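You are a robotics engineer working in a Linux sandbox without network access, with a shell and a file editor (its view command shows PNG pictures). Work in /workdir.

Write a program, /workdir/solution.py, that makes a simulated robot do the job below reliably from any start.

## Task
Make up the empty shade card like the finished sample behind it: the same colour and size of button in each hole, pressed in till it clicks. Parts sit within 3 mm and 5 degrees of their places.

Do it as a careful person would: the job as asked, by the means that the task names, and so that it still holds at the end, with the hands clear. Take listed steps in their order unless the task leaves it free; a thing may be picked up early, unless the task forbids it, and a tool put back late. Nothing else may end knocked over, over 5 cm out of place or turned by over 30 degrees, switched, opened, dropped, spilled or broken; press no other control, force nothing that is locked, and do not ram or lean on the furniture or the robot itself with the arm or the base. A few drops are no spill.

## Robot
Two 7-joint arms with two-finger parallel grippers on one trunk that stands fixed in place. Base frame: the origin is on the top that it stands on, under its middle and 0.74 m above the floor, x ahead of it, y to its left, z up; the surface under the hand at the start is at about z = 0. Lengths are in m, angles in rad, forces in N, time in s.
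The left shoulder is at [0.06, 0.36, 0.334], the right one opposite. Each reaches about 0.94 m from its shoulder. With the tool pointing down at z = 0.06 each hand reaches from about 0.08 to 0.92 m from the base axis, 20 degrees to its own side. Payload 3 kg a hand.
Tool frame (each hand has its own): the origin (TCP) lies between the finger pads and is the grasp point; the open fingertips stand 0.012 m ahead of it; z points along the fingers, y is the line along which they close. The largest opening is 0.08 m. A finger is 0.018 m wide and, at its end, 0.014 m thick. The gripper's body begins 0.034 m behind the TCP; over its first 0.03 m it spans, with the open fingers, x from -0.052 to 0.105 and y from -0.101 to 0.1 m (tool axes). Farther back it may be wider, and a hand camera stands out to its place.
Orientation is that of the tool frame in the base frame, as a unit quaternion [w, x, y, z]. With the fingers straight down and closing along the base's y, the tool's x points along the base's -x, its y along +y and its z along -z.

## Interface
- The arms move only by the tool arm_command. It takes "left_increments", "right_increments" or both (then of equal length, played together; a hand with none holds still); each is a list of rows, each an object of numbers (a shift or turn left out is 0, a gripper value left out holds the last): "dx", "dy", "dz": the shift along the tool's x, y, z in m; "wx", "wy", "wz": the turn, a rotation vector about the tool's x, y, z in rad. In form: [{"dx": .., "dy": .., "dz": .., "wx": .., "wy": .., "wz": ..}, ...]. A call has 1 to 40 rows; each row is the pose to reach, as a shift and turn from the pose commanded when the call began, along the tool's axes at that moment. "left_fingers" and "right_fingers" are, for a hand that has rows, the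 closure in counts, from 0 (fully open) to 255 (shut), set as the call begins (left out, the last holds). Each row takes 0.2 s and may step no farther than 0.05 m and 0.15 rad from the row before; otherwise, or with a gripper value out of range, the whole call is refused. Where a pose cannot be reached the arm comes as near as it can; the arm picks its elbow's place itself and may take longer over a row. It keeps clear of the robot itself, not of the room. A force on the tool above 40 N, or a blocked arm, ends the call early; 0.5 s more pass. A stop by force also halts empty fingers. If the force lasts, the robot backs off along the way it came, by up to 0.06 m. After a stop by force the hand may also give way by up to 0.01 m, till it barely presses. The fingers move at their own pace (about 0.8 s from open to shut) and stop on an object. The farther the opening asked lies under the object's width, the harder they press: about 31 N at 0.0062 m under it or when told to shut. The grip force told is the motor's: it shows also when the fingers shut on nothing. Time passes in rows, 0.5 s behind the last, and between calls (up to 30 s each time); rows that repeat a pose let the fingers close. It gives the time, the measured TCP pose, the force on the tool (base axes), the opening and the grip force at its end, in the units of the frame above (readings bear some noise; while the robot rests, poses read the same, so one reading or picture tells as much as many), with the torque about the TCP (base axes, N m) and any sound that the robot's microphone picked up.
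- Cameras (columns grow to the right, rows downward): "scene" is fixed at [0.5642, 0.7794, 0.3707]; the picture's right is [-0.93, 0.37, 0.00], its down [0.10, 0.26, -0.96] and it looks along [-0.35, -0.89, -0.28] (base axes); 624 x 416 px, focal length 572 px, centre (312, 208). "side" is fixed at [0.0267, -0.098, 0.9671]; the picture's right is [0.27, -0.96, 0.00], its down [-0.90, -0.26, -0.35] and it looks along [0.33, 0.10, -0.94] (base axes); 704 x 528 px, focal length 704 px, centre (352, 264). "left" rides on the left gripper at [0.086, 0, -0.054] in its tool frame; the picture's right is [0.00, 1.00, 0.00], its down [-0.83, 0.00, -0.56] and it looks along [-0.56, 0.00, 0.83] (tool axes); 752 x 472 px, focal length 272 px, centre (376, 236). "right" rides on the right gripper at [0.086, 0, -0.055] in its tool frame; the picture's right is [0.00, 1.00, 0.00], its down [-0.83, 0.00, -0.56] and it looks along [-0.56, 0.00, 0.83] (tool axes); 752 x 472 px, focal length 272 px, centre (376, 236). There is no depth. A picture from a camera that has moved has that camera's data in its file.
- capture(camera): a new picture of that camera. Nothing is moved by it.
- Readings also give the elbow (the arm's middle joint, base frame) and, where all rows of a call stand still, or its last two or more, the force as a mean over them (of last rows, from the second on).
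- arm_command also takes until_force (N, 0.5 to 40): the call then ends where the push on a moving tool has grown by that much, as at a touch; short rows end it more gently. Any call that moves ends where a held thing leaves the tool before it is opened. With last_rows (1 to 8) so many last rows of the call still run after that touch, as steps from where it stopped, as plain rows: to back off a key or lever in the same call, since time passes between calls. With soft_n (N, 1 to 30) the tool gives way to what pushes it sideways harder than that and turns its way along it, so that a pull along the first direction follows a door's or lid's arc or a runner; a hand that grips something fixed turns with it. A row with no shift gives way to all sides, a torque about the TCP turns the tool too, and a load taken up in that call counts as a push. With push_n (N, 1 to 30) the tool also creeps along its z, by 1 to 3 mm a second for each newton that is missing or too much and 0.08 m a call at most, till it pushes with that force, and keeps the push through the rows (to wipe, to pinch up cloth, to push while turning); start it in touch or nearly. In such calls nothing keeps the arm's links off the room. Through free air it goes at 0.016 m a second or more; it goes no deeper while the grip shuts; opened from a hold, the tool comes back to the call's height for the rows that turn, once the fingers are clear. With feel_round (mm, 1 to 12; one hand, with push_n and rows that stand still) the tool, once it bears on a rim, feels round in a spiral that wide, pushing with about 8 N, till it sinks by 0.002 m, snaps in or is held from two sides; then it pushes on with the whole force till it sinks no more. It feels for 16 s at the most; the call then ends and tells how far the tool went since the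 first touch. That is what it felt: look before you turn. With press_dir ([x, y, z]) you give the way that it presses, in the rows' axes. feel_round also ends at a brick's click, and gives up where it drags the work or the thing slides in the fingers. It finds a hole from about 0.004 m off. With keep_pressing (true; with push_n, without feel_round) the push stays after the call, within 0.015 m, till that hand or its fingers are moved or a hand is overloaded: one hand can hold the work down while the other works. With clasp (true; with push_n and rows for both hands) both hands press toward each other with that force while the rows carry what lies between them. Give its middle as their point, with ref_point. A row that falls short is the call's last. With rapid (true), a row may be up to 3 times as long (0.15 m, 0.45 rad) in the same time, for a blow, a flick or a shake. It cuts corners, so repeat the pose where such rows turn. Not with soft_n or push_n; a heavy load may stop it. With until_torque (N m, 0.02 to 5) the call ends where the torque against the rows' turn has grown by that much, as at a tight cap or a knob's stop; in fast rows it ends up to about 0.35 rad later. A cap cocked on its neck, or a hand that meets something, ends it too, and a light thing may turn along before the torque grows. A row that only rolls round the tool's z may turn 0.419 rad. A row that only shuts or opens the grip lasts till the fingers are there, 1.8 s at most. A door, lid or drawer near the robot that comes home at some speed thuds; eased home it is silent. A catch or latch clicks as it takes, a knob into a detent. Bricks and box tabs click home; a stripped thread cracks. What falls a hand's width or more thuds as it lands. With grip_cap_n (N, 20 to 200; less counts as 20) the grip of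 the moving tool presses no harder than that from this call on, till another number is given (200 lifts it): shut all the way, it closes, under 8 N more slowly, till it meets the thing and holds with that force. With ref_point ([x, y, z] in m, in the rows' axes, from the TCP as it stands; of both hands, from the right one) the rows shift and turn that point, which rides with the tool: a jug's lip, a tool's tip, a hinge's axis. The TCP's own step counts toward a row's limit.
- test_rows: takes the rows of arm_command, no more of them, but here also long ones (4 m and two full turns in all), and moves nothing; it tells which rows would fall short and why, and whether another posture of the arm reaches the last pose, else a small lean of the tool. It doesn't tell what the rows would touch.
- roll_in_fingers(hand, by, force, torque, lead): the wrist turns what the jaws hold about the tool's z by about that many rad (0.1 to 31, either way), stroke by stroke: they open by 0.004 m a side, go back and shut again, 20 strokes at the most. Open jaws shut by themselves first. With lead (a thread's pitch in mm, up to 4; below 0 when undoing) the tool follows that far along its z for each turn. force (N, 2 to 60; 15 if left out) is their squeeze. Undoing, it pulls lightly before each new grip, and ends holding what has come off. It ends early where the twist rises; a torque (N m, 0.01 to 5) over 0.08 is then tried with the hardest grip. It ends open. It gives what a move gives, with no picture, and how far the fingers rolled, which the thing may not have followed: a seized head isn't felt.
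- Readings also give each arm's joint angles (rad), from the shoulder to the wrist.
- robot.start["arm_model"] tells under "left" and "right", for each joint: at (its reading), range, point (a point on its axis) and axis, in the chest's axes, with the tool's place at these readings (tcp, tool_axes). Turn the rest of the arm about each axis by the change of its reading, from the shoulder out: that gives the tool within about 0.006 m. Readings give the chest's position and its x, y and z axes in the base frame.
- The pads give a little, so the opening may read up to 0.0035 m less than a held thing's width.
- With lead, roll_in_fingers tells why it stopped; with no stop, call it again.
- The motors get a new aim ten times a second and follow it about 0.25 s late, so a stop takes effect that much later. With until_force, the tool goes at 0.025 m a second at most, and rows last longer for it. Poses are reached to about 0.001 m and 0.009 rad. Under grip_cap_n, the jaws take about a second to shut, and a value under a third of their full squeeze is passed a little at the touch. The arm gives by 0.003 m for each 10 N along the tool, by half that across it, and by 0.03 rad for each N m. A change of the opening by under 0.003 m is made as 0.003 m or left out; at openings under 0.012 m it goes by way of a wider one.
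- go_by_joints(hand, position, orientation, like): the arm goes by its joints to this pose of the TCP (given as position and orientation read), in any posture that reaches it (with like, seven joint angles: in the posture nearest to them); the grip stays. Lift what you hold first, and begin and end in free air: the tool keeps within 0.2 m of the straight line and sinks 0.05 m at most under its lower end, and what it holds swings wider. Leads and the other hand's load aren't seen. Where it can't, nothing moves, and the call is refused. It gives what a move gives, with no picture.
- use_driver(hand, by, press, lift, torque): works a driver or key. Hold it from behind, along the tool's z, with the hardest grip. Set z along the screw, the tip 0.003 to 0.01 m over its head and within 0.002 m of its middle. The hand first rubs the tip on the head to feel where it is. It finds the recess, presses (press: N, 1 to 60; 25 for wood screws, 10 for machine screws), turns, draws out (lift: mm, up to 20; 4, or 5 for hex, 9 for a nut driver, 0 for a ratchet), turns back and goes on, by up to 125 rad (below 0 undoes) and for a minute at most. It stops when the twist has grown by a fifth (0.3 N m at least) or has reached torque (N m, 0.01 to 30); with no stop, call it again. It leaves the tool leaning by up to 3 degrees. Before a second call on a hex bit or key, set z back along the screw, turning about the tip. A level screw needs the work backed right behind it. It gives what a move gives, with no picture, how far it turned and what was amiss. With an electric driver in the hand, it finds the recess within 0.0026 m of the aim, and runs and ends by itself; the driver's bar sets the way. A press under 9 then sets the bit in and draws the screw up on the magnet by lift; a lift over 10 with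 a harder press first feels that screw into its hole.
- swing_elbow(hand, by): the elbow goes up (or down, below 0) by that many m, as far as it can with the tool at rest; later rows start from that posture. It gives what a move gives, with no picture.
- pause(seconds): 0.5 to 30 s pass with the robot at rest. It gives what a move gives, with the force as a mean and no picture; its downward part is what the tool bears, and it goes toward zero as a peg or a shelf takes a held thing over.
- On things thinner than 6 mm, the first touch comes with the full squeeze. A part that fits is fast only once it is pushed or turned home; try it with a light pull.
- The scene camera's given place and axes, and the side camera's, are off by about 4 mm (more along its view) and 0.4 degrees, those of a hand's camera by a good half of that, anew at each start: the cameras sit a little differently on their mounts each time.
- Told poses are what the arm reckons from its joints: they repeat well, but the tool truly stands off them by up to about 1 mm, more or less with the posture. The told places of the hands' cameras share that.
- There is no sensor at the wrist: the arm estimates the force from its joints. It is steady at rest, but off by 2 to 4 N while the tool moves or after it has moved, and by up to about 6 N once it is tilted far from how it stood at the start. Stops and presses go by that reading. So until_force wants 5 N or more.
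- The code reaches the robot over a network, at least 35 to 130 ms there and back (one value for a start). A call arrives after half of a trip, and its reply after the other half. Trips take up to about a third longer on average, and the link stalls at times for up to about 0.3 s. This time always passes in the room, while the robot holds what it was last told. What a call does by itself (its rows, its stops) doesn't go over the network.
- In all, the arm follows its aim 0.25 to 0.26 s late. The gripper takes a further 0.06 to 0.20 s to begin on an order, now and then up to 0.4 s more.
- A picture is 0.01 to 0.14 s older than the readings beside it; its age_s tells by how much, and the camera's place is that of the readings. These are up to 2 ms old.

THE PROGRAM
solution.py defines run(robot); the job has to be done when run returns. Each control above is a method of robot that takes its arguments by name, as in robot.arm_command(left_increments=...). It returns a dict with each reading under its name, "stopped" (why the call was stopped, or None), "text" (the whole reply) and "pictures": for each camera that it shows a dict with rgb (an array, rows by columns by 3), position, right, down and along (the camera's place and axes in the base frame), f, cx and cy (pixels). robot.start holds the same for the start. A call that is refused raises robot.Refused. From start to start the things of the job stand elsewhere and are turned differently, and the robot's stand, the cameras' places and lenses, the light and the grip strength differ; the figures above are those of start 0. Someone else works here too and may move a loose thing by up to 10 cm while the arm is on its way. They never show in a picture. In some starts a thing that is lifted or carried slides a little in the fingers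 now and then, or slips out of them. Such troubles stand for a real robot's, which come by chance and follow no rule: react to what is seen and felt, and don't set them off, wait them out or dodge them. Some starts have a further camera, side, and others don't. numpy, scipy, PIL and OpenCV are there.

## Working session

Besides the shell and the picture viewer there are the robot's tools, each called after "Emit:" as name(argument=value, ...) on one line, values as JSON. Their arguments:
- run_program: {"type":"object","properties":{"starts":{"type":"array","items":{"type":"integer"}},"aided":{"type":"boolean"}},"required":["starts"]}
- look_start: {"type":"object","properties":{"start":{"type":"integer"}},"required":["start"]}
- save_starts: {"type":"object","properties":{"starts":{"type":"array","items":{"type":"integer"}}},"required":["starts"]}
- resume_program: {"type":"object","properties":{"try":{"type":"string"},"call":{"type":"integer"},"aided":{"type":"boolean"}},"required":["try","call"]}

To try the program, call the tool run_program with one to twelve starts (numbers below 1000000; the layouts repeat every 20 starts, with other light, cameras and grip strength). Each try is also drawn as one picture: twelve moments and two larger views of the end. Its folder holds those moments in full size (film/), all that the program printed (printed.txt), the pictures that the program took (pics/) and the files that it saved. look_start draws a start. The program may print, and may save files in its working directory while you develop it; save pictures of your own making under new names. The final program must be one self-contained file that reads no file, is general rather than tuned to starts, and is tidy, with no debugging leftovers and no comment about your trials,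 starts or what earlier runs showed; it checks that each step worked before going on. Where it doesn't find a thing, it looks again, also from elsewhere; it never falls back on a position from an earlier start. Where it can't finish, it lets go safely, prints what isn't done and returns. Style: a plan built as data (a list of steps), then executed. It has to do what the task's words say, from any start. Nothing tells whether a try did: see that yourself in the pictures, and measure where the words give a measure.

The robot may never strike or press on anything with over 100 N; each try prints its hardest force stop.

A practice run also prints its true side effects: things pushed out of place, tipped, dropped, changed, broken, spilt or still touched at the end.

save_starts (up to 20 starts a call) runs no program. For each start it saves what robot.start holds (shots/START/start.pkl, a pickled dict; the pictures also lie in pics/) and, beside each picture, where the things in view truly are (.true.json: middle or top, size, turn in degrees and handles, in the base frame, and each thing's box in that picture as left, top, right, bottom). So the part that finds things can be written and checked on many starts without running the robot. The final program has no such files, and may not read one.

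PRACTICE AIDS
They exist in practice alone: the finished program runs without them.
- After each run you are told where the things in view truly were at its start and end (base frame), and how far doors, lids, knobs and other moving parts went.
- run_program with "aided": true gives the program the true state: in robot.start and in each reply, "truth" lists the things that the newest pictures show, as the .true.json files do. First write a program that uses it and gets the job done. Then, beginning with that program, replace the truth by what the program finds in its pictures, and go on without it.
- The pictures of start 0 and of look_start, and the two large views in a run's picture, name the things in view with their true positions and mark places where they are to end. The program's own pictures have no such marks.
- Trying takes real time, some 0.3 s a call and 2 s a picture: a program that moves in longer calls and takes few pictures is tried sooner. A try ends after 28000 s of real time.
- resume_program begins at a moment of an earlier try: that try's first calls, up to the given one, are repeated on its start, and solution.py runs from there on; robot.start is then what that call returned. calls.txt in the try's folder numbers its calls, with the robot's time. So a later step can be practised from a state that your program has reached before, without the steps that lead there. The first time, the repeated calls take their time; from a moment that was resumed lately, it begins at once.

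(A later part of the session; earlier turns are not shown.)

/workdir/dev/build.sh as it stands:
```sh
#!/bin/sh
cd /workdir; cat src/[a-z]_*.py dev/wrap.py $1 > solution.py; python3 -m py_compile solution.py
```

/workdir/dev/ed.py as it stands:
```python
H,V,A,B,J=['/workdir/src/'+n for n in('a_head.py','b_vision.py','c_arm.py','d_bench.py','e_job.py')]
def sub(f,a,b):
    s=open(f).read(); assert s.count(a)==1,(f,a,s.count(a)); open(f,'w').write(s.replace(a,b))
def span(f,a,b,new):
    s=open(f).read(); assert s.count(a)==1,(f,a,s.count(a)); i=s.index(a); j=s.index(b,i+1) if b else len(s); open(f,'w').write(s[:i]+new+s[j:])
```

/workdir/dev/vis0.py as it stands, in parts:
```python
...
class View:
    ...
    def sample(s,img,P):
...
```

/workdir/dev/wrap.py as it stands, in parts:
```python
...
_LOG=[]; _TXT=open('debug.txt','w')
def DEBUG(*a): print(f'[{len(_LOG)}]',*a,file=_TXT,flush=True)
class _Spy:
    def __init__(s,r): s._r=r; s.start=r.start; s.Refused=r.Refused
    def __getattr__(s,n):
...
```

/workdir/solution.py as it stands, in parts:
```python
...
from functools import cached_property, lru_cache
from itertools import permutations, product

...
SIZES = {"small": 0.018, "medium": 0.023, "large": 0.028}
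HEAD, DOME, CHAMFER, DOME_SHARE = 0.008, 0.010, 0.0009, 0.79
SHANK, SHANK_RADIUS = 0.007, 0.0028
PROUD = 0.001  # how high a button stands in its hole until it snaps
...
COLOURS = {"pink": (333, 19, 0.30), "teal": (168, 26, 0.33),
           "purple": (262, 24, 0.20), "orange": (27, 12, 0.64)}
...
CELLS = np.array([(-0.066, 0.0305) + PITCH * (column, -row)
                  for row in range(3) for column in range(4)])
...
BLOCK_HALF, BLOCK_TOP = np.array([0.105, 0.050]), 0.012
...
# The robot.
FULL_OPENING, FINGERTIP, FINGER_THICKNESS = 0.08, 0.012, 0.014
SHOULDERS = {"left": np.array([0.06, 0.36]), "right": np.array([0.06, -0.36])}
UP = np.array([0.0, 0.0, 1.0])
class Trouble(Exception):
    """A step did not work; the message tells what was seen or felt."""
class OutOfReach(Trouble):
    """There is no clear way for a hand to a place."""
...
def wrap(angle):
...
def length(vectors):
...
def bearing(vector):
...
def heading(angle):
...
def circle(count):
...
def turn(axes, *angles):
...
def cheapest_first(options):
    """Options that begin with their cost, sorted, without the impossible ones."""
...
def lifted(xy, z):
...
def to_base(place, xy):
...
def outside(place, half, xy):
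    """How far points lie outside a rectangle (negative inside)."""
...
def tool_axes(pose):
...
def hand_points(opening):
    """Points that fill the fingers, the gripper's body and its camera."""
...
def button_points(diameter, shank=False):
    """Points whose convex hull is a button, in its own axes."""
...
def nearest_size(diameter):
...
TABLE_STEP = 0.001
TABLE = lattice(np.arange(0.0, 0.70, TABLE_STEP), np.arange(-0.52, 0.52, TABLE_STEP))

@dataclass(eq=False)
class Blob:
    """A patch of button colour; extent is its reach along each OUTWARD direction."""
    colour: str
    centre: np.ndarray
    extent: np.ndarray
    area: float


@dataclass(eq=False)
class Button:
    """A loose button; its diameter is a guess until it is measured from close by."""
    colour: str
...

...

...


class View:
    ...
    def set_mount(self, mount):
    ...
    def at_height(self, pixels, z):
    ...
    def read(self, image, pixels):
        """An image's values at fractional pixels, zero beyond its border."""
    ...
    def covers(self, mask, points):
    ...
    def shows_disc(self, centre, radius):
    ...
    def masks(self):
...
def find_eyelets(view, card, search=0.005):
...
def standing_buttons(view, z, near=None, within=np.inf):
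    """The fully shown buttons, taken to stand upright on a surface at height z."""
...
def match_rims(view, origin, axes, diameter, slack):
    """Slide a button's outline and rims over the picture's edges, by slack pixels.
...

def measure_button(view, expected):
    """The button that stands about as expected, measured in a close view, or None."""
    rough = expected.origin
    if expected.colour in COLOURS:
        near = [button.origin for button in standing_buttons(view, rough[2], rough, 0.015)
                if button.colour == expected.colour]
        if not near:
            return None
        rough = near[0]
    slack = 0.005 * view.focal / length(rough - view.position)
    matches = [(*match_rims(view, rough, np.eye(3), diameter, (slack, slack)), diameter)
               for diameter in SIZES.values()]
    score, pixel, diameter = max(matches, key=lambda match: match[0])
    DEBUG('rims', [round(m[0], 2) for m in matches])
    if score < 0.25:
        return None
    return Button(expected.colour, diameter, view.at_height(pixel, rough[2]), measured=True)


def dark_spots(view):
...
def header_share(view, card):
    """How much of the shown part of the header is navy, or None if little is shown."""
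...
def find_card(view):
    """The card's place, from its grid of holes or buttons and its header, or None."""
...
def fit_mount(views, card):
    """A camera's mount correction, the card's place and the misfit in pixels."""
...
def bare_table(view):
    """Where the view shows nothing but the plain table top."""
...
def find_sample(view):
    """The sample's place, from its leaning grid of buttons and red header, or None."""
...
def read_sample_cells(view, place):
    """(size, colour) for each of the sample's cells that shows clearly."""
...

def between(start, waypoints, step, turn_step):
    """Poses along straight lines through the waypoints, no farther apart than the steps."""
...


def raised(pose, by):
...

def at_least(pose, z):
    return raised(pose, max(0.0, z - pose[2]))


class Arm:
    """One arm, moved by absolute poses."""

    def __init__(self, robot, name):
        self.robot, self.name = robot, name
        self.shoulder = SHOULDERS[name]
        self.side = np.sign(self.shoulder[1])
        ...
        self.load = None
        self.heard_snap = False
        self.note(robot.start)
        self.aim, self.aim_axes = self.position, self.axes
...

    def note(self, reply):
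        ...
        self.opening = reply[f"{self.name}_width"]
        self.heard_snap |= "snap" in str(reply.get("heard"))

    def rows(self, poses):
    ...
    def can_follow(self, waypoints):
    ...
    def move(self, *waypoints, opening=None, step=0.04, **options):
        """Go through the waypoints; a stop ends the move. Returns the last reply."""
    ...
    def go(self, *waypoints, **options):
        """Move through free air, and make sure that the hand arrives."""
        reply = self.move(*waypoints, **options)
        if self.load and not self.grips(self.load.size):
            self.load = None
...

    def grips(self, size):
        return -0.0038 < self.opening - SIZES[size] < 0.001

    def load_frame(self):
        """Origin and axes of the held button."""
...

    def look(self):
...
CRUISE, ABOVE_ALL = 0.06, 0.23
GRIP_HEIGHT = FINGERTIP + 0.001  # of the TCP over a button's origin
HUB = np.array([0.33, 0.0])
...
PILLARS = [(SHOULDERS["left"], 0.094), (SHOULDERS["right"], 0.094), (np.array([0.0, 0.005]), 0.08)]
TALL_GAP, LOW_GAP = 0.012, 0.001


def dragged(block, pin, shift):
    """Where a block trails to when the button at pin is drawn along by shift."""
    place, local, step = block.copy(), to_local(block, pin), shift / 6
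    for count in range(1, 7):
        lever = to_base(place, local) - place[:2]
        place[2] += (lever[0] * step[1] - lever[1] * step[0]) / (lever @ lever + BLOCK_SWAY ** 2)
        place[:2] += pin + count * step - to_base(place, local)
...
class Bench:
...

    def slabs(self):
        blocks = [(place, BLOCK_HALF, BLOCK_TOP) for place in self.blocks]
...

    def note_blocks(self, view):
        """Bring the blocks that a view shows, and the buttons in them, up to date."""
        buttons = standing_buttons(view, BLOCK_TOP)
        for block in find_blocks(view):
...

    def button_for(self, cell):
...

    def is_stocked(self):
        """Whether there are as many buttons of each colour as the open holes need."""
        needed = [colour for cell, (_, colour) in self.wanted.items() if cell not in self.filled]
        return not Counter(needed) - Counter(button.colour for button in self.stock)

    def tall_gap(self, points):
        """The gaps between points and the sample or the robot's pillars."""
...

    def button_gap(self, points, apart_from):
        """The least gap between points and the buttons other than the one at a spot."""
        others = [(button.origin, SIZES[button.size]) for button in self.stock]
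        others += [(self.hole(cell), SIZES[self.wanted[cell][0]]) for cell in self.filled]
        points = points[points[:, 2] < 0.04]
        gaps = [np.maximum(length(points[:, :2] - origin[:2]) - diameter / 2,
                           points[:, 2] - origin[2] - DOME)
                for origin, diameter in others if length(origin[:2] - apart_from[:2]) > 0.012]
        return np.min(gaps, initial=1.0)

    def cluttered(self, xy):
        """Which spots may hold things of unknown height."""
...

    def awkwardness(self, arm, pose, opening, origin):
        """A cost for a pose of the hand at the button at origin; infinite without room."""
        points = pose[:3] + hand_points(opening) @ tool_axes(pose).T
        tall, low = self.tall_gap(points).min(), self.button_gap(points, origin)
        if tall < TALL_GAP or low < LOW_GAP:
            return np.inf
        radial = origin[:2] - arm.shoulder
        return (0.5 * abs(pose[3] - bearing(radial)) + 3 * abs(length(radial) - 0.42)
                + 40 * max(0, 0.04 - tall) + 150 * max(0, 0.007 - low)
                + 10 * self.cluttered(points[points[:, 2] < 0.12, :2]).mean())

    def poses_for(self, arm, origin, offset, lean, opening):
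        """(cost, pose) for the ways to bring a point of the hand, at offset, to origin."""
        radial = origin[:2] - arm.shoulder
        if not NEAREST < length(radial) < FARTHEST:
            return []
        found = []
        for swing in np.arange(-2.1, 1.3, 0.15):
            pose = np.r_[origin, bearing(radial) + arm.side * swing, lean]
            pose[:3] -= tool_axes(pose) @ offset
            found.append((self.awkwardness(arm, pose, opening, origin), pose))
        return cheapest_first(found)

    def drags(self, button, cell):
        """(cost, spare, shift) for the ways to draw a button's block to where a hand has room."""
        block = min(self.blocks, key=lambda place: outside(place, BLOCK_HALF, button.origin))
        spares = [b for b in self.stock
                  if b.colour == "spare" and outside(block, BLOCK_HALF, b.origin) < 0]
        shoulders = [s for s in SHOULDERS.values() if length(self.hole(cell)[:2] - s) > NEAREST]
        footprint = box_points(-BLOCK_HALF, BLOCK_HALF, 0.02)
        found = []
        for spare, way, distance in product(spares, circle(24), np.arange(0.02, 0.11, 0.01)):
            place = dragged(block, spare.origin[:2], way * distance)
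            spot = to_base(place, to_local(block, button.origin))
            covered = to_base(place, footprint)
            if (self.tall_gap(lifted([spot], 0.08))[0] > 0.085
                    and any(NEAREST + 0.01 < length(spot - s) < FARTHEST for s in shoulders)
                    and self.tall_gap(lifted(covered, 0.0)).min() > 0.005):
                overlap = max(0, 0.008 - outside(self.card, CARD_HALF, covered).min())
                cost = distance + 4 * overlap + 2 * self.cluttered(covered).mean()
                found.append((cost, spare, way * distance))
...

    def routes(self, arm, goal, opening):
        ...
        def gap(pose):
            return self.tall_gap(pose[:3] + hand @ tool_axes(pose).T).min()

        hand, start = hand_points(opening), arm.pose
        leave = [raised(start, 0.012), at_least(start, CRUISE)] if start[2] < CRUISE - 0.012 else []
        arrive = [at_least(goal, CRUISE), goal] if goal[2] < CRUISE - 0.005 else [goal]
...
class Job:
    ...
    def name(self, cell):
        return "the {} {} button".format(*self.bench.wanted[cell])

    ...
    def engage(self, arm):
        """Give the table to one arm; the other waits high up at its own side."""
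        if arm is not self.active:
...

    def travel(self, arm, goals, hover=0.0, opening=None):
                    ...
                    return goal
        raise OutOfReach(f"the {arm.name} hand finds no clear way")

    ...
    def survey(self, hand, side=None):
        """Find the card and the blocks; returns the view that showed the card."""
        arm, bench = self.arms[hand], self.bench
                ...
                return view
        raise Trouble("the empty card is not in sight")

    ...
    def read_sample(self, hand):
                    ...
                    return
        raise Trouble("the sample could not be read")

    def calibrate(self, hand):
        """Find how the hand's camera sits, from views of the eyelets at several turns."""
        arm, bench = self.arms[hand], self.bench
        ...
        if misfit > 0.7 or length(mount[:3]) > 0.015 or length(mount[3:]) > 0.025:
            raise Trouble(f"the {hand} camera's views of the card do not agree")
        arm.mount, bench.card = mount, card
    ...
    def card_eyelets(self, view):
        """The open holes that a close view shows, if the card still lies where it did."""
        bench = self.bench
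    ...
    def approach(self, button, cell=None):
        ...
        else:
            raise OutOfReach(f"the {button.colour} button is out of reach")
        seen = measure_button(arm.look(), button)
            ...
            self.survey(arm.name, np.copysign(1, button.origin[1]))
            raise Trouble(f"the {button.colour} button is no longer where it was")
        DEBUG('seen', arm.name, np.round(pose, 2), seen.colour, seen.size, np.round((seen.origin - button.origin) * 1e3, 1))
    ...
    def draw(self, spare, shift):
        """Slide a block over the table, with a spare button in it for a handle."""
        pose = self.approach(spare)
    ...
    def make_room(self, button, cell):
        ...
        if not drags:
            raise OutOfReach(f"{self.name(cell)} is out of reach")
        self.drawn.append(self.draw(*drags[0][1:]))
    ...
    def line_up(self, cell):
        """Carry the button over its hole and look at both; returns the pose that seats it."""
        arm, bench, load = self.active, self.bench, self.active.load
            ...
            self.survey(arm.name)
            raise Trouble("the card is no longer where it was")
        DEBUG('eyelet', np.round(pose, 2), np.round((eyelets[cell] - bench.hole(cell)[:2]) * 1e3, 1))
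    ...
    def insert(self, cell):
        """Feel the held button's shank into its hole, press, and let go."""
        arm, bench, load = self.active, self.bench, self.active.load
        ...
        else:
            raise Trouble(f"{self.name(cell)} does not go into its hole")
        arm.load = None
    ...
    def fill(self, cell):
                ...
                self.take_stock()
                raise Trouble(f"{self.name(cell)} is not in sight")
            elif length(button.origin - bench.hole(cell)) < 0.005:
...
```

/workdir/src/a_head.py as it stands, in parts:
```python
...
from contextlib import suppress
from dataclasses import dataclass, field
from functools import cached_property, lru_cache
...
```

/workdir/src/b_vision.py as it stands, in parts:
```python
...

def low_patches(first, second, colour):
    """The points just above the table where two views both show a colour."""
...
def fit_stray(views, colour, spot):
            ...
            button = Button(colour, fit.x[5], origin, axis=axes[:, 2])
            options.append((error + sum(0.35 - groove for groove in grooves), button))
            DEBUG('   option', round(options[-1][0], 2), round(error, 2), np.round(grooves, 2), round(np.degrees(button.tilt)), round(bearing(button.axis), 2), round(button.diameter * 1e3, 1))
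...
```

```bash
cd /workdir && cp -r src bak/src_v3 && python3 - <<'E'
exec(open('dev/ed.py').read())
sub(V,"sum(0.35 - groove","sum(0.4 - groove")
span(V,"def measure_button","def low_patches",'''def measure_button(view, expected):
    """Origin and diameter of a button that stands about as expected in a close view, or None."""
    rough, diameters = expected, SIZES.values()
    if expected.colour in COLOURS:
        near = [button for button in standing_buttons(view, expected.origin[2], expected.origin, 0.015)
                if button.colour == expected.colour]
        if not near:
            return None
        rough = near[0]
        diameters = [SIZES[(expected if expected.measured else rough).size]]
    slack = 0.005 * view.focal / length(rough.origin - view.position)
    matches = [(*match_rims(view, rough.origin, np.eye(3), diameter, (slack, slack)), diameter)
               for diameter in diameters]
    score, pixel, diameter = max(matches, key=lambda match: match[0])
    DEBUG('rims', [float(round(m[0], 2)) for m in matches], round(rough.diameter * 1e3, 1))
    return (view.at_height(pixel, rough.origin[2]), diameter) if score > 0.2 else None


''')
sub(V,"its diameter is a guess until it is measured from close by","its diameter is a guess until the fingers have measured it")
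# arm
span(A,"@dataclass\nclass Load","def between",'''@dataclass
class Load:
    """A held button: its origin in tool axes, the lean that holds it upright, the grip's width."""
    colour: str
    size: str
    offset: np.ndarray
    lean: float
    width: float
    square: bool = True  # whether it is held well enough to go into a hole


''')
sub(A,"def at_least(pose, z):",'''def backed(pose, by):
    """A pose drawn back along its fingers."""
    return pose - np.r_[tool_axes(pose)[:, 2] * by, 0, 0]


def shifted(pose, ahead, aside):
    """A pose moved level, away from its camera and to the left of that."""
    return np.r_[to_base(pose[[0, 1, 3]], (ahead, aside)), pose[2:]]


def pose_at(point, offset, yaw, lean):
    """The pose that brings the spot at offset in the tool to a point."""
    pose = np.r_[point, yaw, lean]
    return pose - np.r_[tool_axes(pose) @ offset, 0, 0]


def at_least(pose, z):''')
sub(A,'''    def __init__(self, robot, name):
        self.robot, self.name = robot, name
''','''    def __init__(self, robot, name, sounds):
        self.robot, self.name, self.sounds = robot, name, sounds
''')
sub(A,"        self.heard_snap = False\n","")
sub(A,'''        self.heard_snap |= "snap" in str(reply.get("heard"))
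''','''        self.squeeze = reply[f"{self.name}_gripper_force"]
        if reply.get("heard"):
            self.sounds.append(reply["heard"])
''')
sub(A,"if self.load and not self.grips(self.load.size):","if self.load and self.opening < self.load.width / 2:")
span(A,"    def grips(self","    def load_frame",'''    def gripped_size(self):
        """The size of button that the fingers are shut on, or None."""
        size = nearest_size(self.opening + PAD_GIVE)
        fits = abs(self.opening + PAD_GIVE - SIZES[size]) < 0.002
        return size if fits and self.squeeze > 10 else None

    def let_go(self):
        self.load = None
        self.move(opening=max(self.opening + 0.0055, 0.014))

''')
sub(H,"FULL_OPENING, FINGERTIP, FINGER_THICKNESS = 0.08, 0.012, 0.014","FULL_OPENING, FINGERTIP, FINGER_THICKNESS, PAD_GIVE = 0.08, 0.012, 0.014, 0.0015")
# bench
span(B,"    def note_blocks(self","        buttons = standing",'''    def buttons(self):
        """The loose buttons and those in the card."""
        return self.stock + [Button(colour, SIZES[size], self.hole(cell), measured=True)
                             for cell, (size, colour) in self.wanted.items() if cell in self.filled]

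    def note(self, view):
        """Take in a view of the table; tells whether it showed the card."""
        self.note_blocks(view)
        self.bare |= bare_table(view)
        card = find_card(view)
        if card is not None:
            self.card = card
        return card is not None

    def note_stray(self, button):
        """Add a button that was found astray, levelled if it rests on its shank or face."""
        ground, middle = self.ground(button.middle[None])[0], button.middle
        if button.tilt < 0.35:
            z = min((SHANK, ground + SHANK, ground + PROUD / 2), key=lambda z: abs(z - button.origin[2]))
            button.origin, button.axis = lifted(middle[:2], z), UP
        elif button.tilt > 2.4:
            z = min((DOME, ground + DOME), key=lambda z: abs(z - button.origin[2]))
            button.origin, button.axis = lifted(middle[:2], z), -UP
        self.stock = [b for b in self.stock if length(b.middle - middle) > 0.015] + [button]

    def note_blocks(self, view):
        """Bring the blocks that a view shows, and the buttons in them, up to date."""
''')
span(B,"    def is_stocked(self","    def tall_gap",'''    def lacking(self):
        """The colours of which fewer buttons are in stock than the open holes need."""
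        needed = [colour for cell, (_, colour) in self.wanted.items() if cell not in self.filled]
        return Counter(needed) - Counter(button.colour for button in self.stock)

    def ground(self, points):
        """The height of the table, block or card under or right beside each point."""
        return np.max([top * (outside(place, half, points) < 0.002) for place, half, top in self.slabs()], axis=0)

''')
span(B,"    def button_gap(self","    def cluttered",'''    def button_gap(self, points, apart_from):
        """The least gap between points and the buttons other than the one at a spot."""
        points = points[points[:, 2] < 0.045]
        gaps = [np.maximum(length(points[:, :2] - button.origin[:2]) - SIZES[button.size] / 2,
                           points[:, 2] - button.origin[2] - DOME)
                for button in self.buttons() if length(button.origin[:2] - apart_from[:2]) > 0.008]
        return np.min(gaps, initial=1.0)

''')
span(B,"    def awkwardness(self","    def drags(self",'''    def awkwardness(self, arm, pose, opening, origin):
        """A cost for a pose of the hand at the button at origin; infinite without room."""
        radial = origin[:2] - arm.shoulder
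        swing = abs(pose[3] - bearing(radial))
        if swing > WIDEST_SWING or not NEAREST < length(radial) < FARTHEST:
            return np.inf
        points = hand_at(pose, opening)
        tall, low = self.tall_gap(points).min(), self.button_gap(points, origin)
        over_clutter = points[self.cluttered(points[:, :2]), 2]
        if (tall < TALL_GAP or low < LOW_GAP or (points[:, 2] - self.ground(points)).min() < -0.002
                or (over_clutter < 0.045).sum() > 3):
            return np.inf
        return (0.5 * swing + 3 * abs(length(radial) - 0.42) + 40 * max(0, 0.04 - tall)
                + 150 * max(0, 0.007 - low) + 15 * (over_clutter < 0.12).sum() / len(points))

    def poses_for(self, arm, origin, offset, lean, opening):
        """(cost, pose) for the ways to bring a spot of the hand, at offset, to origin."""
        yaws = bearing(origin[:2] - arm.shoulder) + arm.side * np.arange(-2.1, 1.3, 0.15)
        poses = [pose_at(origin, offset, yaw, lean) for yaw in yaws]
        return cheapest_first((self.awkwardness(arm, pose, opening, origin), pose) for pose in poses)

    def toppled_grips(self, arm, button):
        """(cost, pose, upright lean, skew) for the ways to grip a tilted button across its head."""
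        radial, found = bearing(button.origin[:2] - arm.shoulder), []
        opening = SIZES[button.size] + TIGHT_PLAY
        for side, skew, lean in product((0, np.pi), (0, 0.25, -0.25, 0.6, -0.6, 1.0, -1.0), LEANS):
            yaw = radial + wrap(bearing(button.axis) + side + skew - radial)
            pose = pose_at(button.middle, UP * (FINGERTIP - 0.0027), yaw, lean)
            cost = self.awkwardness(arm, pose, opening, button.origin)
            if cost < np.inf:
                points = hand_at(pose, opening)
                pose = raised(pose, max(0, 0.001 - (points[:, 2] - self.ground(points)).min()))
                upright = lean - np.arctan2(button.axis[:2] @ heading(yaw), button.axis[2])
                found.append((cost + 6 * abs(skew) + 2 * abs(upright), pose, upright, skew))
        return cheapest_first(found)

    def open_spots(self, arm):
        """Spots of bare table within an arm's reach, the roomiest first."""
        free = self.bare & (self.ground(TABLE) == 0)
        room = cv2.distanceTransform(free.astype(np.uint8), cv2.DIST_L2, 3)[::20, ::20].ravel() * TABLE_STEP
        spots = TABLE[::20, ::20].reshape(-1, 2)
        room = np.minimum(room, self.tall_gap(lifted(spots, 0.05)) - 0.08)
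        costs = 0.1 * length(spots - HUB) - np.minimum(room, 0.06)
        usable = (room > 0.02) & (np.abs(length(spots - arm.shoulder) - 0.5) < 0.2) & (length(spots - HUB) < 0.38)
        return spots[usable][costs[usable].argsort()]

''')
sub(B,'''        spares = [b for b in self.stock
                  if b.colour == "spare" and outside(block, BLOCK_HALF, b.origin) < 0]
''','''        spares = [b for b in self.stock if b.colour == "spare"
                  and outside(block, BLOCK_HALF, [b.origin, button.origin]).max() < 0]
''')
sub(B,"            return self.tall_gap(pose[:3] + hand @ tool_axes(pose).T).min()\n\n        hand, start = hand_points(opening), arm.pose\n","            return self.tall_gap(hand_at(pose, opening)).min()\n\n        start = arm.pose\n")
sub(B,"TALL_GAP, LOW_GAP = 0.012, 0.001\n",'''TALL_GAP, LOW_GAP = 0.012, 0.001
WIDEST_SWING = 2.3  # of the hand's yaw from the line to its shoulder
LEANS = np.arange(-0.3, 0.7, 0.15)
PLAY, TIGHT_PLAY = 0.014, 0.008  # how much wider than a button the fingers open


def hand_at(pose, opening):
    return pose[:3] + hand_points(opening) @ tool_axes(pose).T
''')
E
cat > src/e_job.py <<'E'
# ------------------------------------------------------------------ the job

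HOVER = 0.034  # from this far short of its goal the camera sees past the fingers and their load
OVERVIEWS = [(0.40, 0.13, 0.26, 0, 0.42), (0.34, 0.13, 0.26, 0, 0.55), (0.40, -0.13, 0.26, 0, 0.42),
             (0.34, -0.13, 0.26, 0, 0.55), (0.47, 0.0, 0.30, 0, 0.45), (0.36, 0.0, 0.34, 0, 0.5)]
PARKED = (0.42, 0.38, 0.56, 0, 0)
MEETING = np.array([0.42, 0.0, 0.36])
# Where to feel for a hole, in mm along and across the camera's view.
TRIES = [(0, 0), (-1.5, 0), (1.5, 0), (0, 1.3), (0, -1.3), (-3, 0), (3, 0), (-4.5, 0), (4.5, 0)]


def mirrored(pose, side):
    return np.array(pose) * (1, side, 1, side, 1)


class Job:
    """The actions that the plan is made of. Each raises Trouble where it did not work."""

    def __init__(self, robot):
        self.sounds = []
        self.arms = {name: Arm(robot, name, self.sounds) for name in SHOULDERS}
        self.bench = Bench()
        self.active = None
        self.drawn = []

    def name(self, cell):
        return "the {} {} button".format(*self.bench.wanted[cell])

    # Getting about

    def park(self, arm):
        if arm is self.active and (arm.pose[2] < ABOVE_ALL or arm.side * arm.pose[1] < 0):
            self.travel(arm, [np.r_[HUB + (0.04, arm.side * 0.1), ABOVE_ALL, 0.0, 0.0]])
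        arm.go(mirrored(PARKED, arm.side), opening=FULL_OPENING)
        if arm is self.active:
            self.active = None

    def clear_hands(self):
        for arm in self.arms.values():
            self.park(arm)

    def engage(self, arm):
        """Give the table to one arm; the other waits high up at its own side."""
        if arm is not self.active:
            if self.active:
                self.park(self.active)
            self.active = arm
            arm.go(mirrored(OVERVIEWS[0], arm.side))

    def travel(self, arm, goals, hover=0.0, opening=None):
        """Go to hover at the first of the goals that can be reached, and return that goal."""
        self.engage(arm)
        for goal in goals[:8]:
            for route in islice(self.bench.routes(arm, backed(goal, hover), opening or arm.opening), 3):
                if arm.can_follow([*route, goal]):
                    if opening and arm.pose[2] < CRUISE - 0.012:
                        arm.go(route.pop(0))
                    arm.go(*route, opening=opening)
                    return goal
        raise OutOfReach(f"the {arm.name} hand finds no clear way")

    def change_cost(self, arm):
        return 0.0 if arm is self.active else 1.5

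    # Looking

    def overviews(self, arm):
        """Views of the table, each from another spot, beginning on the side where the hand is."""
        self.engage(arm)
        side = np.copysign(1, arm.pose[1])
        for pose in OVERVIEWS:
            if length(arm.pose - mirrored(pose, side)) > 0.01:
                self.travel(arm, [mirrored(pose, side)], opening=None if arm.load else FULL_OPENING)
            yield arm.look()

    def survey(self, hand):
        """Find the card and the blocks; returns the view that showed the card."""
        for view in self.overviews(self.arms[hand]):
            if self.bench.note(view):
                return view
        raise Trouble("the empty card is not in sight")

    def take_stock(self):
        """Look on from other spots until enough buttons of each colour have been seen."""
        views = self.overviews(self.active)
        while self.bench.lacking() and (view := next(views, None)):
            self.bench.note(view)

    def read_sample(self, hand):
        """Read the sample until two views agree on each of its cells."""
        arm, bench = self.arms[hand], self.bench
        readings = []
        for across, back in ((0, 0), (0, 0), (0.05, 0.02), (-0.05, 0.02), (0.14, 0.05), (-0.14, 0.05)):
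            if bench.sample is None:
                pose = np.array([0.42 - back, bench.card[1] + across, ABOVE_ALL, 0.0, -0.3])
            else:
                pose = np.r_[to_base(bench.sample, (across, -0.075 - back)), 0.215,
                             bench.sample[2] + np.pi / 2, -0.35]
            self.travel(arm, [pose], opening=FULL_OPENING)
            view = arm.look()
            place = find_sample(view)
            if place is not None:
                bench.sample = place
                readings += read_sample_cells(view, place).items()
                bench.wanted = dict(r for r in sorted(readings, key=readings.count) if readings.count(r) > 1)
                if len(bench.wanted) == len(CELLS):
                    return
        raise Trouble("the sample could not be read")

    def calibrate(self, hand):
        """Find how the hand's camera sits, from views of the eyelets at several turns."""
        arm, bench = self.arms[hand], self.bench
        overview = self.survey(hand)
        middle = to_base(bench.card, CELLS.mean(axis=0))
        radial = middle - arm.shoulder
        middle = middle + radial / length(radial) * max(0.015, 0.33 - length(radial))
        views = []
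        for swing, z in ((1.1, 0.10), (0.3, 0.07), (-0.6, 0.10)):
            yaw = bearing(radial) + arm.side * swing
            self.travel(arm, [np.r_[middle + share * (HUB - middle), z + 0.05 * share, yaw, 0.0]
                              for share in (0, 0.5, 1)], opening=FULL_OPENING)
            views.append(arm.look())
        mount, card, misfit = fit_mount(views, bench.card)
        DEBUG('calib', hand, np.round(mount * 1e3, 1), np.round(card, 4), round(misfit, 2))
        if misfit > 0.7 or length(mount[:3]) > 0.015 or length(mount[3:]) > 0.025:
            raise Trouble(f"the {hand} camera's views of the card do not agree")
        arm.mount, bench.card = mount, card
        bench.note_blocks(overview.set_mount(mount))

    def shows_filled(self, view, cell):
        top = self.bench.hole(cell) + lifted(circle(8) * 0.005, HEAD)
        return view.covers(view.masks[self.bench.wanted[cell][1]], top).mean() > 0.2

    def card_eyelets(self, view):
        """The open holes that a close view shows, if the card still lies where it did."""
        bench = self.bench
        eyelets = {c: xy for c, xy in find_eyelets(view, bench.card).items() if c not in bench.filled}
        agree = []
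        for cell in range(len(CELLS)):
            hole = bench.hole(cell)
            if cell in bench.filled and view.shows_disc(hole + UP * HEAD, 0.007):
                agree.append(self.shows_filled(view, cell))
            elif view.shows_disc(hole, 0.012) and length(hole - view.position) < 0.17:
                agree.append(cell in eyelets or cell in bench.filled)
        share = header_share(view, bench.card)
        DEBUG('card', sum(agree), len(agree), share)
        if agree.count(False) > len(agree) // 6 or (share is not None and share < 0.3):
            return {}
        return eyelets

    def examine(self, colour, spot):
        """Look at a spot from close by and from several sides; the button there, or None."""
        bench, views = self.bench, []
        ways = cheapest_first((cost + self.change_cost(arm), arm, pose) for arm in self.arms.values()
                              for cost, pose in bench.poses_for(arm, spot, UP * 0.06, 0.0, FULL_OPENING))
        others = [button.origin + button_points(SIZES[button.size]) for button in bench.buttons()
                  if button.colour == colour and length(button.middle - spot) > 0.015]
        for _, arm, pose in ways[:1]:
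            for shift in ((0.025, 0.055), (0.07, 0), (0.025, -0.055), (0, 0), (-0.03, 0)):
                with suppress(OutOfReach):
                    if len(views) < 3:
                        self.travel(arm, [shifted(pose, *shift)], opening=FULL_OPENING)
                        views.append(arm.look(leave_out=others))
        return fit_stray(views, colour, spot)

    def search(self, cell):
        """Look all over the table for a button that is not where it should be."""
        bench, colour = self.bench, self.bench.wanted[cell][1]
        explained, views = [button.middle for button in bench.stock if button.colour == colour], []
        for view in self.overviews(self.active):
            bench.note(view)
            in_card = [bench.hole(filled) + UP * HEAD / 2 for filled in bench.filled]
            for spot in [spot for earlier in views for spot in low_patches(view, earlier, colour)]:
                if all(length(spot - other) > 0.015 for other in explained + in_card) \
                        and not bench.cluttered(spot[None, :2])[0]:
                    explained.append(spot)
                    button = self.examine(colour, spot)
                    DEBUG('stray', np.round(spot, 3), button and (np.round(button.origin + .0015 * button.axis, 4), round(np.degrees(button.tilt)), round(bearing(button.axis), 2), round(button.diameter, 4)), TRUTH(*bench.wanted[cell]))
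                    if button:
                        return bench.note_stray(button)
            views.append(view)
        raise Trouble(f"{self.name(cell)} is not in sight")

    def inspect(self):
        """Open the cells again in which no view shows a button of the right colour."""
        unseen = set(self.bench.filled)
        for view in self.overviews(self.active):
            if self.bench.note(view):
                unseen = {cell for cell in unseen if not self.shows_filled(view, cell)}
            if not unseen:
                return
        self.bench.filled -= unseen

    # Taking buttons

    def ways_to_take(self, button, cell=None):
        """(cost, arm, poses) for the arms that can take a standing button, and bring it to a cell."""
        bench, ways, width = self.bench, [], SIZES[button.size]
        for arm, lean in product(self.arms.values(), (0.0, -0.2)):
            offset = UP * (GRIP_HEIGHT + 0.009 * abs(lean))
            puts = takes = bench.poses_for(arm, button.origin, offset, lean, width + self.play(button))
            if takes and cell is not None:
                puts = bench.poses_for(arm, bench.hole(cell), offset, lean, width + 0.004)
            if puts:
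                cost = takes[0][0] + puts[0][0] + 20 * abs(lean) + self.change_cost(arm)
                ways.append((cost, arm, [pose for _, pose in takes]))
        return cheapest_first(ways)

    def play(self, button):
        return PLAY if button.origin[2] == BLOCK_TOP else TIGHT_PLAY

    def approach(self, button, cell=None):
        """Hover over a standing button and look at it; returns the pose that grips it."""
        for _, arm, poses in self.ways_to_take(button, cell):
            with suppress(OutOfReach):
                pose = self.travel(arm, poses, HOVER, SIZES[button.size] + self.play(button))
                break
        else:
            raise OutOfReach(f"the {button.colour} button is out of reach")
        seen = measure_button(arm.look(), button)
        if seen is None:
            self.bench.stock.remove(button)
            self.survey(arm.name)
            raise Trouble(f"the {button.colour} button is no longer where it was")
        DEBUG('seen', arm.name, np.round(pose, 2), button.colour, seen[1], np.round((seen[0] - button.origin) * 1e3, 1))
        shift = (seen[0] - button.origin) * (1, 1, 0)
        button.origin, button.diameter = button.origin + shift, seen[1]
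        return pose + np.r_[shift, 0, 0]

    def grip(self, pose, opening):
        arm = self.active
        arm.go(at_least(pose, arm.pose[2] - 0.01), raised(pose, 0.018), opening=opening)
        arm.go(pose, until_force=12)
        arm.move(opening=0.0)

    def grip_standing(self, button, pose):
        """Shut the fingers on a standing button, which also tells its size for sure."""
        self.grip(pose, SIZES[button.size] + self.play(button))
        size = self.active.gripped_size()
        if size is None:
            self.active.let_go()
            raise Trouble(f"the fingers did not close on the {button.colour} button")
        button.diameter, button.measured = SIZES[size], True

    def fetch(self, cell, button):
        """Take a standing button, if it turns out to be the one for the cell."""
        bench = self.bench
        try:
            pose = self.approach(button, cell)
        except OutOfReach:
            return self.make_room(cell, button)
        if button is bench.button_for(cell):
            arm = self.active
            bench.stock.remove(button)
            self.grip_standing(button, pose)
            if button.kind == bench.wanted[cell]:
                offset = (button.origin - arm.position) @ arm.axes * (1, 0, 1)
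                arm.load = Load(button.colour, button.size, offset, pose[4], arm.opening)
            else:
                arm.let_go()
                bench.stock.append(button)

    def fetch_toppled(self, cell, button):
        """Take a button that lies tilted or on its edge, leaning the hand to suit."""
        bench, size, ways = self.bench, self.bench.wanted[cell][0], []
        for arm in self.arms.values():
            for cost, pose, upright, skew in bench.toppled_grips(arm, button)[:10]:
                offset = (button.origin - pose[:3]) @ tool_axes(pose) * (1, 0, 1)
                square = (abs(skew) < 0.3 and abs(upright) < 0.35 and bool(
                    bench.poses_for(arm, bench.hole(cell), offset, upright, SIZES[size] + 0.004)))
                load = Load(button.colour, size, offset, upright, 0.0, square)
                ways.append((cost + self.change_cost(arm) + 4 * (not square), arm, pose, load))
        bench.stock.remove(button)
        for cost, arm, pose, load in cheapest_first(ways):
            with suppress(OutOfReach):
                self.travel(arm, [pose], HOVER, SIZES[size] + TIGHT_PLAY)
                DEBUG('toppled', arm.name, round(cost, 1), np.round(pose, 2), round(load.lean, 2), load.square)
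                self.grip(pose, SIZES[size] + TIGHT_PLAY)
                load.square &= arm.gripped_size() == size
                return self.take_up(load)
        raise OutOfReach(f"there is no room to grip {self.name(cell)}")

    def fetch_upturned(self, cell, button):
        """Take a button that lies on its face by the shank, and pass it to the other hand."""
        offset, opening = UP * (FINGERTIP + 0.0015), 2 * SHANK_RADIUS + TIGHT_PLAY
        ways = cheapest_first((cost + self.change_cost(arm), arm, pose) for arm in self.arms.values()
                              for cost, pose in self.bench.poses_for(arm, button.origin, offset, 0.0, opening))
        self.bench.stock.remove(button)
        if not ways:
            raise OutOfReach(f"there is no room to grip {self.name(cell)}")
        giver = ways[0][1]
        self.grip(self.travel(giver, [pose for _, arm, pose in ways if arm is giver], HOVER, opening), opening)
        self.take_up(Load(button.colour, self.bench.wanted[cell][0], offset, np.pi, 0.0, square=False))
        self.hand_over()

    def take_up(self, load):
        arm = self.active
        DEBUG('take', arm.opening, arm.squeeze)
        if arm.opening < 0.002 or arm.squeeze < 10:
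            arm.let_go()
            raise Trouble(f"the fingers missed the {load.colour} button")
        arm.load = replace(load, width=arm.opening)

    def hand_over(self):
        """The hands meet tip to tip, and the free one takes the button by its head."""
        giver, load = self.active, self.active.load
        taker = next(arm for arm in self.arms.values() if arm is not giver)
        offset = UP * (GRIP_HEIGHT + 0.0005)
        self.travel(giver, [mirrored(OVERVIEWS[0], giver.side)])
        self.travel(giver, [pose_at(MEETING, load.offset, giver.side * np.pi / 2, np.pi / 2)])
        pose = pose_at(giver.load_frame()[0], offset, taker.side * np.pi / 2, np.pi / 2)
        try:
            taker.go(backed(pose, 0.12), backed(pose, 0.025), opening=SIZES[load.size] + PLAY)
            taker.go(pose, until_force=12)
            taker.move(opening=0.0)
            DEBUG('handover', taker.opening, np.round((taker.position - pose[:3]) * 1e3, 1))
            if taker.gripped_size() != load.size:
                raise Trouble(f"the {taker.name} hand did not get hold of the {load.colour} button")
            taker.load, self.active = Load(load.colour, load.size, offset, 0.0, taker.opening), taker
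        finally:
            idle = giver if self.active is taker else taker
            idle.let_go()
            idle.move(backed(idle.pose, 0.1))
            self.park(idle)
        self.travel(taker, [mirrored(OVERVIEWS[0], taker.side)])

    # Blocks that stand too close to the robot

    def draw(self, spare, shift):
        """Slide a block over the table, with a spare button in it for a handle."""
        pose = self.approach(spare)
        self.grip_standing(spare, pose)
        arm, start = self.active, self.active.position
        arm.move(pose + np.r_[shift, 0.001, 0, 0], step=0.005, until_force=12)
        arm.let_go()
        return (arm.position - start)[:2]

    def make_room(self, cell, button):
        drags = self.bench.drags(button, cell)
        if not drags:
            raise OutOfReach(f"{self.name(cell)} is out of reach")
        _, spare, shift = drags[0]
        shift = self.draw(spare, shift)
        self.drawn.append((spare.origin[:2] + shift, shift))
        self.survey(self.active.name)

    def put_blocks_back(self):
        while self.drawn:
            spot, shift = self.drawn[-1]
            for spare in [b for b in self.bench.stock if length(b.origin[:2] - spot) < 0.015]:
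                self.draw(spare, -shift)
            self.drawn.pop()
            self.survey(self.active.name)

    # Putting buttons in

    def set_down(self):
        """Lay the held button on open table, as nearly upright as the hand can lean."""
        arm, load = self.active, self.active.load
        lean = np.clip(load.lean, LEANS[0], LEANS[-1])
        shape = button_points(SIZES[load.size], shank=True) @ turn("Y", lean - load.lean).T
        for spot in self.bench.open_spots(arm)[:12]:
            origin = lifted(spot, 0.001 - shape[:, 2].min())
            poses = self.bench.poses_for(arm, origin, load.offset, lean, SIZES[load.size] + TIGHT_PLAY)
            with suppress(OutOfReach):
                pose = self.travel(arm, [pose for _, pose in poses], hover=0.012)
                DEBUG('set down', np.round(pose, 2), round(lean - load.lean, 2))
                arm.move(pose, step=0.002, until_force=6)
                return arm.let_go()
        raise OutOfReach("there is no open spot to lay the button down")

    def measure_load(self, view):
        """See where the button now sits in the fingers; a marked change is a slide downward."""
        arm, load = self.active, self.active.load
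        origin, axes = arm.load_frame()
        score, pixel = match_rims(view, origin, axes, SIZES[load.size], (4, 16))
        ray = view.ray(pixel)
        below = view.position + ray * ((origin - view.position) @ axes[:, 0]) / (ray @ axes[:, 0])
        slide = below[2] - origin[2]
        DEBUG('load', round(score, 2), np.round((below - origin) @ arm.axes * 1e3, 1), np.round(load.offset * 1e3, 1), TRUTH(load.size, load.colour))
        seen = view.at_height(pixel, origin[2] + slide * (1.0 if slide < -0.0025 else 0.25))
        load.offset = (seen - arm.position) @ arm.axes

    def line_up(self, cell):
        """Carry the button over its hole and look at both; returns the pose that seats it."""
        arm, bench, load = self.active, self.bench, self.active.load
        poses = bench.poses_for(arm, bench.hole(cell), load.offset, load.lean, SIZES[load.size] + 0.004)
        try:
            pose = self.travel(arm, [pose for _, pose in poses], HOVER)
        except OutOfReach:
            load.square = False
            raise
        view = arm.look()
        eyelets = self.card_eyelets(view)
        if cell not in eyelets:
            self.survey(arm.name)
            raise Trouble("the card is no longer where it was")
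        DEBUG('eyelet', np.round(pose, 2), np.round((eyelets[cell] - bench.hole(cell)[:2]) * 1e3, 1))
        bench.card[:2] += eyelets[cell] - bench.hole(cell)[:2]
        self.measure_load(view)
        return np.r_[bench.hole(cell) - arm.axes @ load.offset, pose[3:]]

    def snapped(self):
        return any("snap" in sound for sound in self.sounds)

    def insert(self, cell):
        """Feel the held button's shank into its hole, press, and let go."""
        arm, bench, load = self.active, self.bench, self.active.load
        home = self.line_up(cell)
        clear = SHANK + 0.004
        for ahead, aside in np.array(TRIES) / 1000:
            aim = shifted(home, ahead, aside)
            arm.go(at_least(arm.pose, home[2] + clear), raised(aim, clear))
            arm.move(raised(aim, -0.006), step=0.002, until_force=9)
            height = arm.position[2] - home[2]
            DEBUG('press', (float(ahead * 1e3), float(aside * 1e3)), np.round((arm.position - home[:3]) * 1e3, 1), self.snapped())
            if self.snapped() or -0.0045 < height < 0.003:
                break
        else:
            load.square = False
            raise Trouble(f"{self.name(cell)} does not go into its hole")
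        arm.let_go()
        if self.snapped():
            bench.filled.add(cell)
        else:
            bench.stock.append(Button(load.colour, SIZES[load.size], bench.hole(cell) + UP * PROUD, True))

    def press_home(self, cell, button):
        """Press the button that stands in its hole with the shut fingers, till it snaps."""
        top = raised(self.approach(button), DOME)
        arm = self.active
        arm.go(raised(top, 0.005), raised(top, 0.005), opening=0.001)
        for force in (12, 22):
            arm.move(raised(top, -0.012), step=0.002, until_force=force)
            DEBUG('top', force, np.round((arm.position - top[:3]) * 1e3, 1), self.snapped())
            if self.snapped():
                self.bench.stock.remove(button)
                return self.bench.filled.add(cell)
        self.bench.stock.remove(button)
        raise Trouble(f"{self.name(cell)} did not click")

    def fill(self, cell):
        """Get a cell's button home, from wherever and however it lies now."""
        bench = self.bench
        size, colour = bench.wanted[cell]
        for _ in range(12):
            button, load = bench.button_for(cell), self.active.load
            if load and load.square:
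                self.insert(cell)
            elif load:
                self.set_down()
            elif button is None or (button.size != size and colour in bench.lacking()):
                self.search(cell)
            elif button.tilt == np.pi:
                self.fetch_upturned(cell, button)
            elif button.tilt > 0:
                self.fetch_toppled(cell, button)
            elif length(button.origin - bench.hole(cell)) < 0.004:
                self.press_home(cell, button)
            else:
                self.fetch(cell, button)
            if cell in bench.filled:
                return self.sounds.clear()
        raise Trouble(f"{self.name(cell)} is still not in")

    def empty_hand(self):
        if self.active and self.active.load:
            self.set_down()


E
cat > src/f_plan.py <<'E'
# ----------------------------------------------------------------- the plan

@dataclass
class Step:
    """An action of the Job, by name, and how often to try it."""
    action: str
    arguments: tuple = ()
    tries: int = 4


PREPARATION = [Step("clear_hands"), Step("survey", ("right",)), Step("read_sample", ("right",)),
               Step("calibrate", ("right",)), Step("calibrate", ("left",)), Step("take_stock")]
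ROUNDS = 2


def work_plan(job):
    """The steps for the open holes: by hand, large buttons first, the hard-to-reach last."""
    def rank(cell):
        button = job.bench.button_for(cell)
        ways = job.ways_to_take(button, cell) if button else []
        return (job.change_cost(ways[0][1]) if ways else np.inf), -SIZES[job.bench.wanted[cell][0]]

    plan = []
    for cell in sorted(job.bench.open_cells(), key=rank):
        plan += [Step("fill", (cell,), tries=6), Step("empty_hand")]
    return plan + [Step("put_blocks_back"), Step("inspect")]


def carry_out(job, step, refused):
    """Try a step until it works; tells whether it did."""
    for _ in range(step.tries):
        try:
            DEBUG('STEP', step.action, step.arguments)
            getattr(job, step.action)(*step.arguments)
            return True
        except (Trouble, refused) as trouble:
            DEBUG('TROUBLE', trouble)
            print(f"{step.action}: {trouble}")
    return False


def run(robot):
    job = Job(robot)
    prepared = all(carry_out(job, step, robot.Refused) for step in PREPARATION)
    for _ in range(ROUNDS):
        if prepared and job.bench.open_cells():
            for step in work_plan(job):
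                carry_out(job, step, robot.Refused)
    carry_out(job, Step("clear_hands"), robot.Refused)
    missing = [job.name(cell) for cell in job.bench.open_cells()] if prepared else ["any button"]
    print("Not pressed in: " + ", ".join(missing) if missing else "All twelve buttons clicked home.")
E
python3 - <<'E'
exec(open('dev/ed.py').read())
sub(H,"import dataclass, field","import dataclass, field, replace")
sub(H,"import permutations, product","import islice, permutations, product")
sub(B,"    def slabs(self):",'''    def open_cells(self):
        return [cell for cell in self.wanted if cell not in self.filled]

    def slabs(self):''')
sub(B,"[colour for cell, (_, colour) in self.wanted.items() if cell not in self.filled]","[self.wanted[cell][1] for cell in self.open_cells()]")
sub('dev/wrap.py',"class _Spy:",'''def TRUTH(size,colour):
    for n,k,r in _LOG[::-1]:
        for t in r.get('truth',[]):
            if t['name']==f'{size} {colour} button': return 'T',t['centre'],t['tilt']
_print=print; _N=[0]
def print(*a,**k):
    if not k: _N[0]+=1
    if k or _N[0]<5 or str(a[0]).startswith(('All','Not')): _print(*(a if k else [str(x)[:110] for x in a]),**k)
class _Spy:''')
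E
cat > dev/x_drop.py <<'E'

_line_up=Job.line_up; _dropped=set(); _rng=[None]
def _drop_line_up(self,cell):
    arm=self.active; load=arm.load; b=self.bench
    if _rng[0] is None: _rng[0]=np.random.default_rng(int(abs(arm.mount[0])*1e8))
    if cell not in _dropped:
        _dropped.add(cell)
        goal=raised(b.poses_for(arm,b.hole(cell),load.offset,load.lean,.03)[0][1],HOVER)
        route=next(b.routes(arm,goal,.03)); P=between(arm.pose,route,.01,.1); k=int(_rng[0].integers(3,len(P)))
        arm.go(*P[1:3],*P[3:k:4],P[k]); arm.load=None
        arm.move(*P[k+4::4],goal,opening=SIZES[load.size]+.004); arm.move(goal)
        DEBUG('FORCED DROP',np.round(P[k],2))
        raise Trouble('drop')
    return _line_up(self,cell)
Job.line_up=_drop_line_up
E
sh dev/build.sh dev/x_drop.py; python3 -m pyflakes solution.py 2>&1 | head
```

```text
python3.13: No module named pyflakes
```

Emit:
run_program(starts=[81,93], aided=true)

```text
start 81: the program ran to its end; ended at 660 s after 606 calls; force stops 1, the hardest at 40 N; side effects: none; picture: runs/013_start81/film.png
truly, at the start (base frame, m): empty shade card middle [0.287, -0.004, 0.007], turned -79.0 degrees; large teal button middle [0.255, 0.248, 0.014], turned 91.0 degrees; medium orange button middle [0.311, 0.25, 0.014], turned 91.0 degrees; large purple button middle [0.367, 0.251, 0.014], turned 91.0 degrees; small purple button middle [0.423, 0.252, 0.014], turned 91.0 degrees; medium pink button middle [0.256, 0.19, 0.014], turned 91.0 degrees; large pink button middle [0.368, 0.193, 0.014], turned 91.0 degrees; medium purple button middle [0.424, 0.194, 0.014], turned 91.0 degrees; medium teal button middle [0.24, -0.176, 0.014], turned 87.0 degrees; small pink button middle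 [0.408, -0.184, 0.014], turned 87.0 degrees; small teal button middle [0.238, -0.234, 0.014], turned 87.0 degrees; large orange button middle [0.294, -0.237, 0.014], turned 87.0 degrees; small orange button middle [0.35, -0.239, 0.014], turned 87.0 degrees; finished sample card middle [0.581, 0.061, 0.091], turned -64.0 degrees; orange button pot middle [0.455, -0.34, 0.021], turned -90.0 degrees; small black button middle [0.352, -0.181, 0.014], turned 87.0 degrees
truly, at the end (base frame, m): empty shade card middle [0.365, 0.006, 0.007], turned -78.0 degrees; large teal button middle [0.298, 0.011, 0.016], turned 60.0 degrees; medium orange button middle [0.364, -0.074, 0.016], turned 61.0 degrees; large purple button middle [0.308, -0.036, 0.016], turned 20.0 degrees; small purple button middle [0.4, -0.017, 0.016], turned 154.0 degrees; medium pink button middle [0.335, 0.067, 0.016], turned -161.0 degrees; large pink button middle [0.289, 0.058, 0.016], turned 146.0 degrees; medium purple button middle [0.354, -0.027, 0.016], turned 48.0 degrees; medium teal button middle [0.344, 0.02, 0.016], turned 110.0 degrees; small pink button middle [0.381, 0.077, 0.016], turned 25.0 degrees; small teal button middle [0.39, 0.03, 0.016], turned -147.0 degrees; large orange button middle [0.318, -0.083, 0.016], turned 98.0 degrees; small orange button middle [0.41, -0.064, 0.016], turned -130.0 degrees
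calibrate: the card's eyelets are not where they were expected
fill: drop
fill: drop
fill: drop
All twelve buttons clicked home.

start 93: the program ran to its end; ended at 1737 s after 1725 calls; force stops 1, the hardest at 40 N; side effects: none; picture: runs/013_start93/film.png
truly, at the start (base frame, m): empty shade card middle [0.306, -0.041, 0.007], turned -78.0 degrees; large teal button middle [0.145, 0.195, 0.014], turned 100.0 degrees; medium orange button middle [0.201, 0.205, 0.014], turned 100.0 degrees; large purple button middle [0.256, 0.215, 0.014], turned 100.0 degrees; small purple button middle [0.311, 0.225, 0.014], turned 100.0 degrees; medium pink button middle [0.156, 0.138, 0.014], turned 100.0 degrees; large pink button middle [0.266, 0.158, 0.014], turned 100.0 degrees; medium purple button middle [0.321, 0.168, 0.014], turned 100.0 degrees; medium teal button middle [0.229, -0.215, 0.014], turned 91.0 degrees; small pink button middle [0.397, -0.212, 0.014], turned 91.0 degrees; small teal button middle [0.23, -0.273, 0.014], turned 91.0 degrees; large orange button middle [0.286, -0.272, 0.014], turned 91.0 degrees; small orange button middle [0.342, -0.271, 0.014], turned 91.0 degrees; orange button pot middle [0.455, -0.39, 0.021], turned -90.0 degrees; finished sample card middle [0.552, 0.024, 0.091], turned -92.0 degrees; teal button pot middle [0.37, -0.39, 0.021], turned -90.0 degrees
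truly, at the end (base frame, m): empty shade card middle [0.304, -0.041, 0.007], turned -78.0 degrees; large teal button middle [0.238, -0.037, 0.016], turned 49.0 degrees; medium orange button middle [0.298, -0.122, 0.023], turned -36.0 degrees; large purple button middle [0.248, -0.084, 0.016], turned 44.0 degrees; small purple button middle [0.34, -0.064, 0.016], turned -121.0 degrees; medium pink button middle [0.274, 0.02, 0.016], turned 82.0 degrees; large pink button middle [0.228, 0.01, 0.016], turned 54.0 degrees; medium purple button middle [0.294, -0.074, 0.016], turned 139.0 degrees; medium teal button middle [0.284, -0.027, 0.016], turned 129.0 degrees; small pink button middle [0.32, 0.029, 0.016], turned 22.0 degrees; small teal button middle [0.33, -0.017, 0.016], turned 174.0 degrees; large orange button middle [0.258, -0.131, 0.016], turned 61.0 degrees; small orange button middle [0.35, -0.111, 0.016], turned 113.0 degrees
fill: drop
fill: drop
fill: drop
fill: the medium teal button is still not in
Not pressed in: the medium orange button
```

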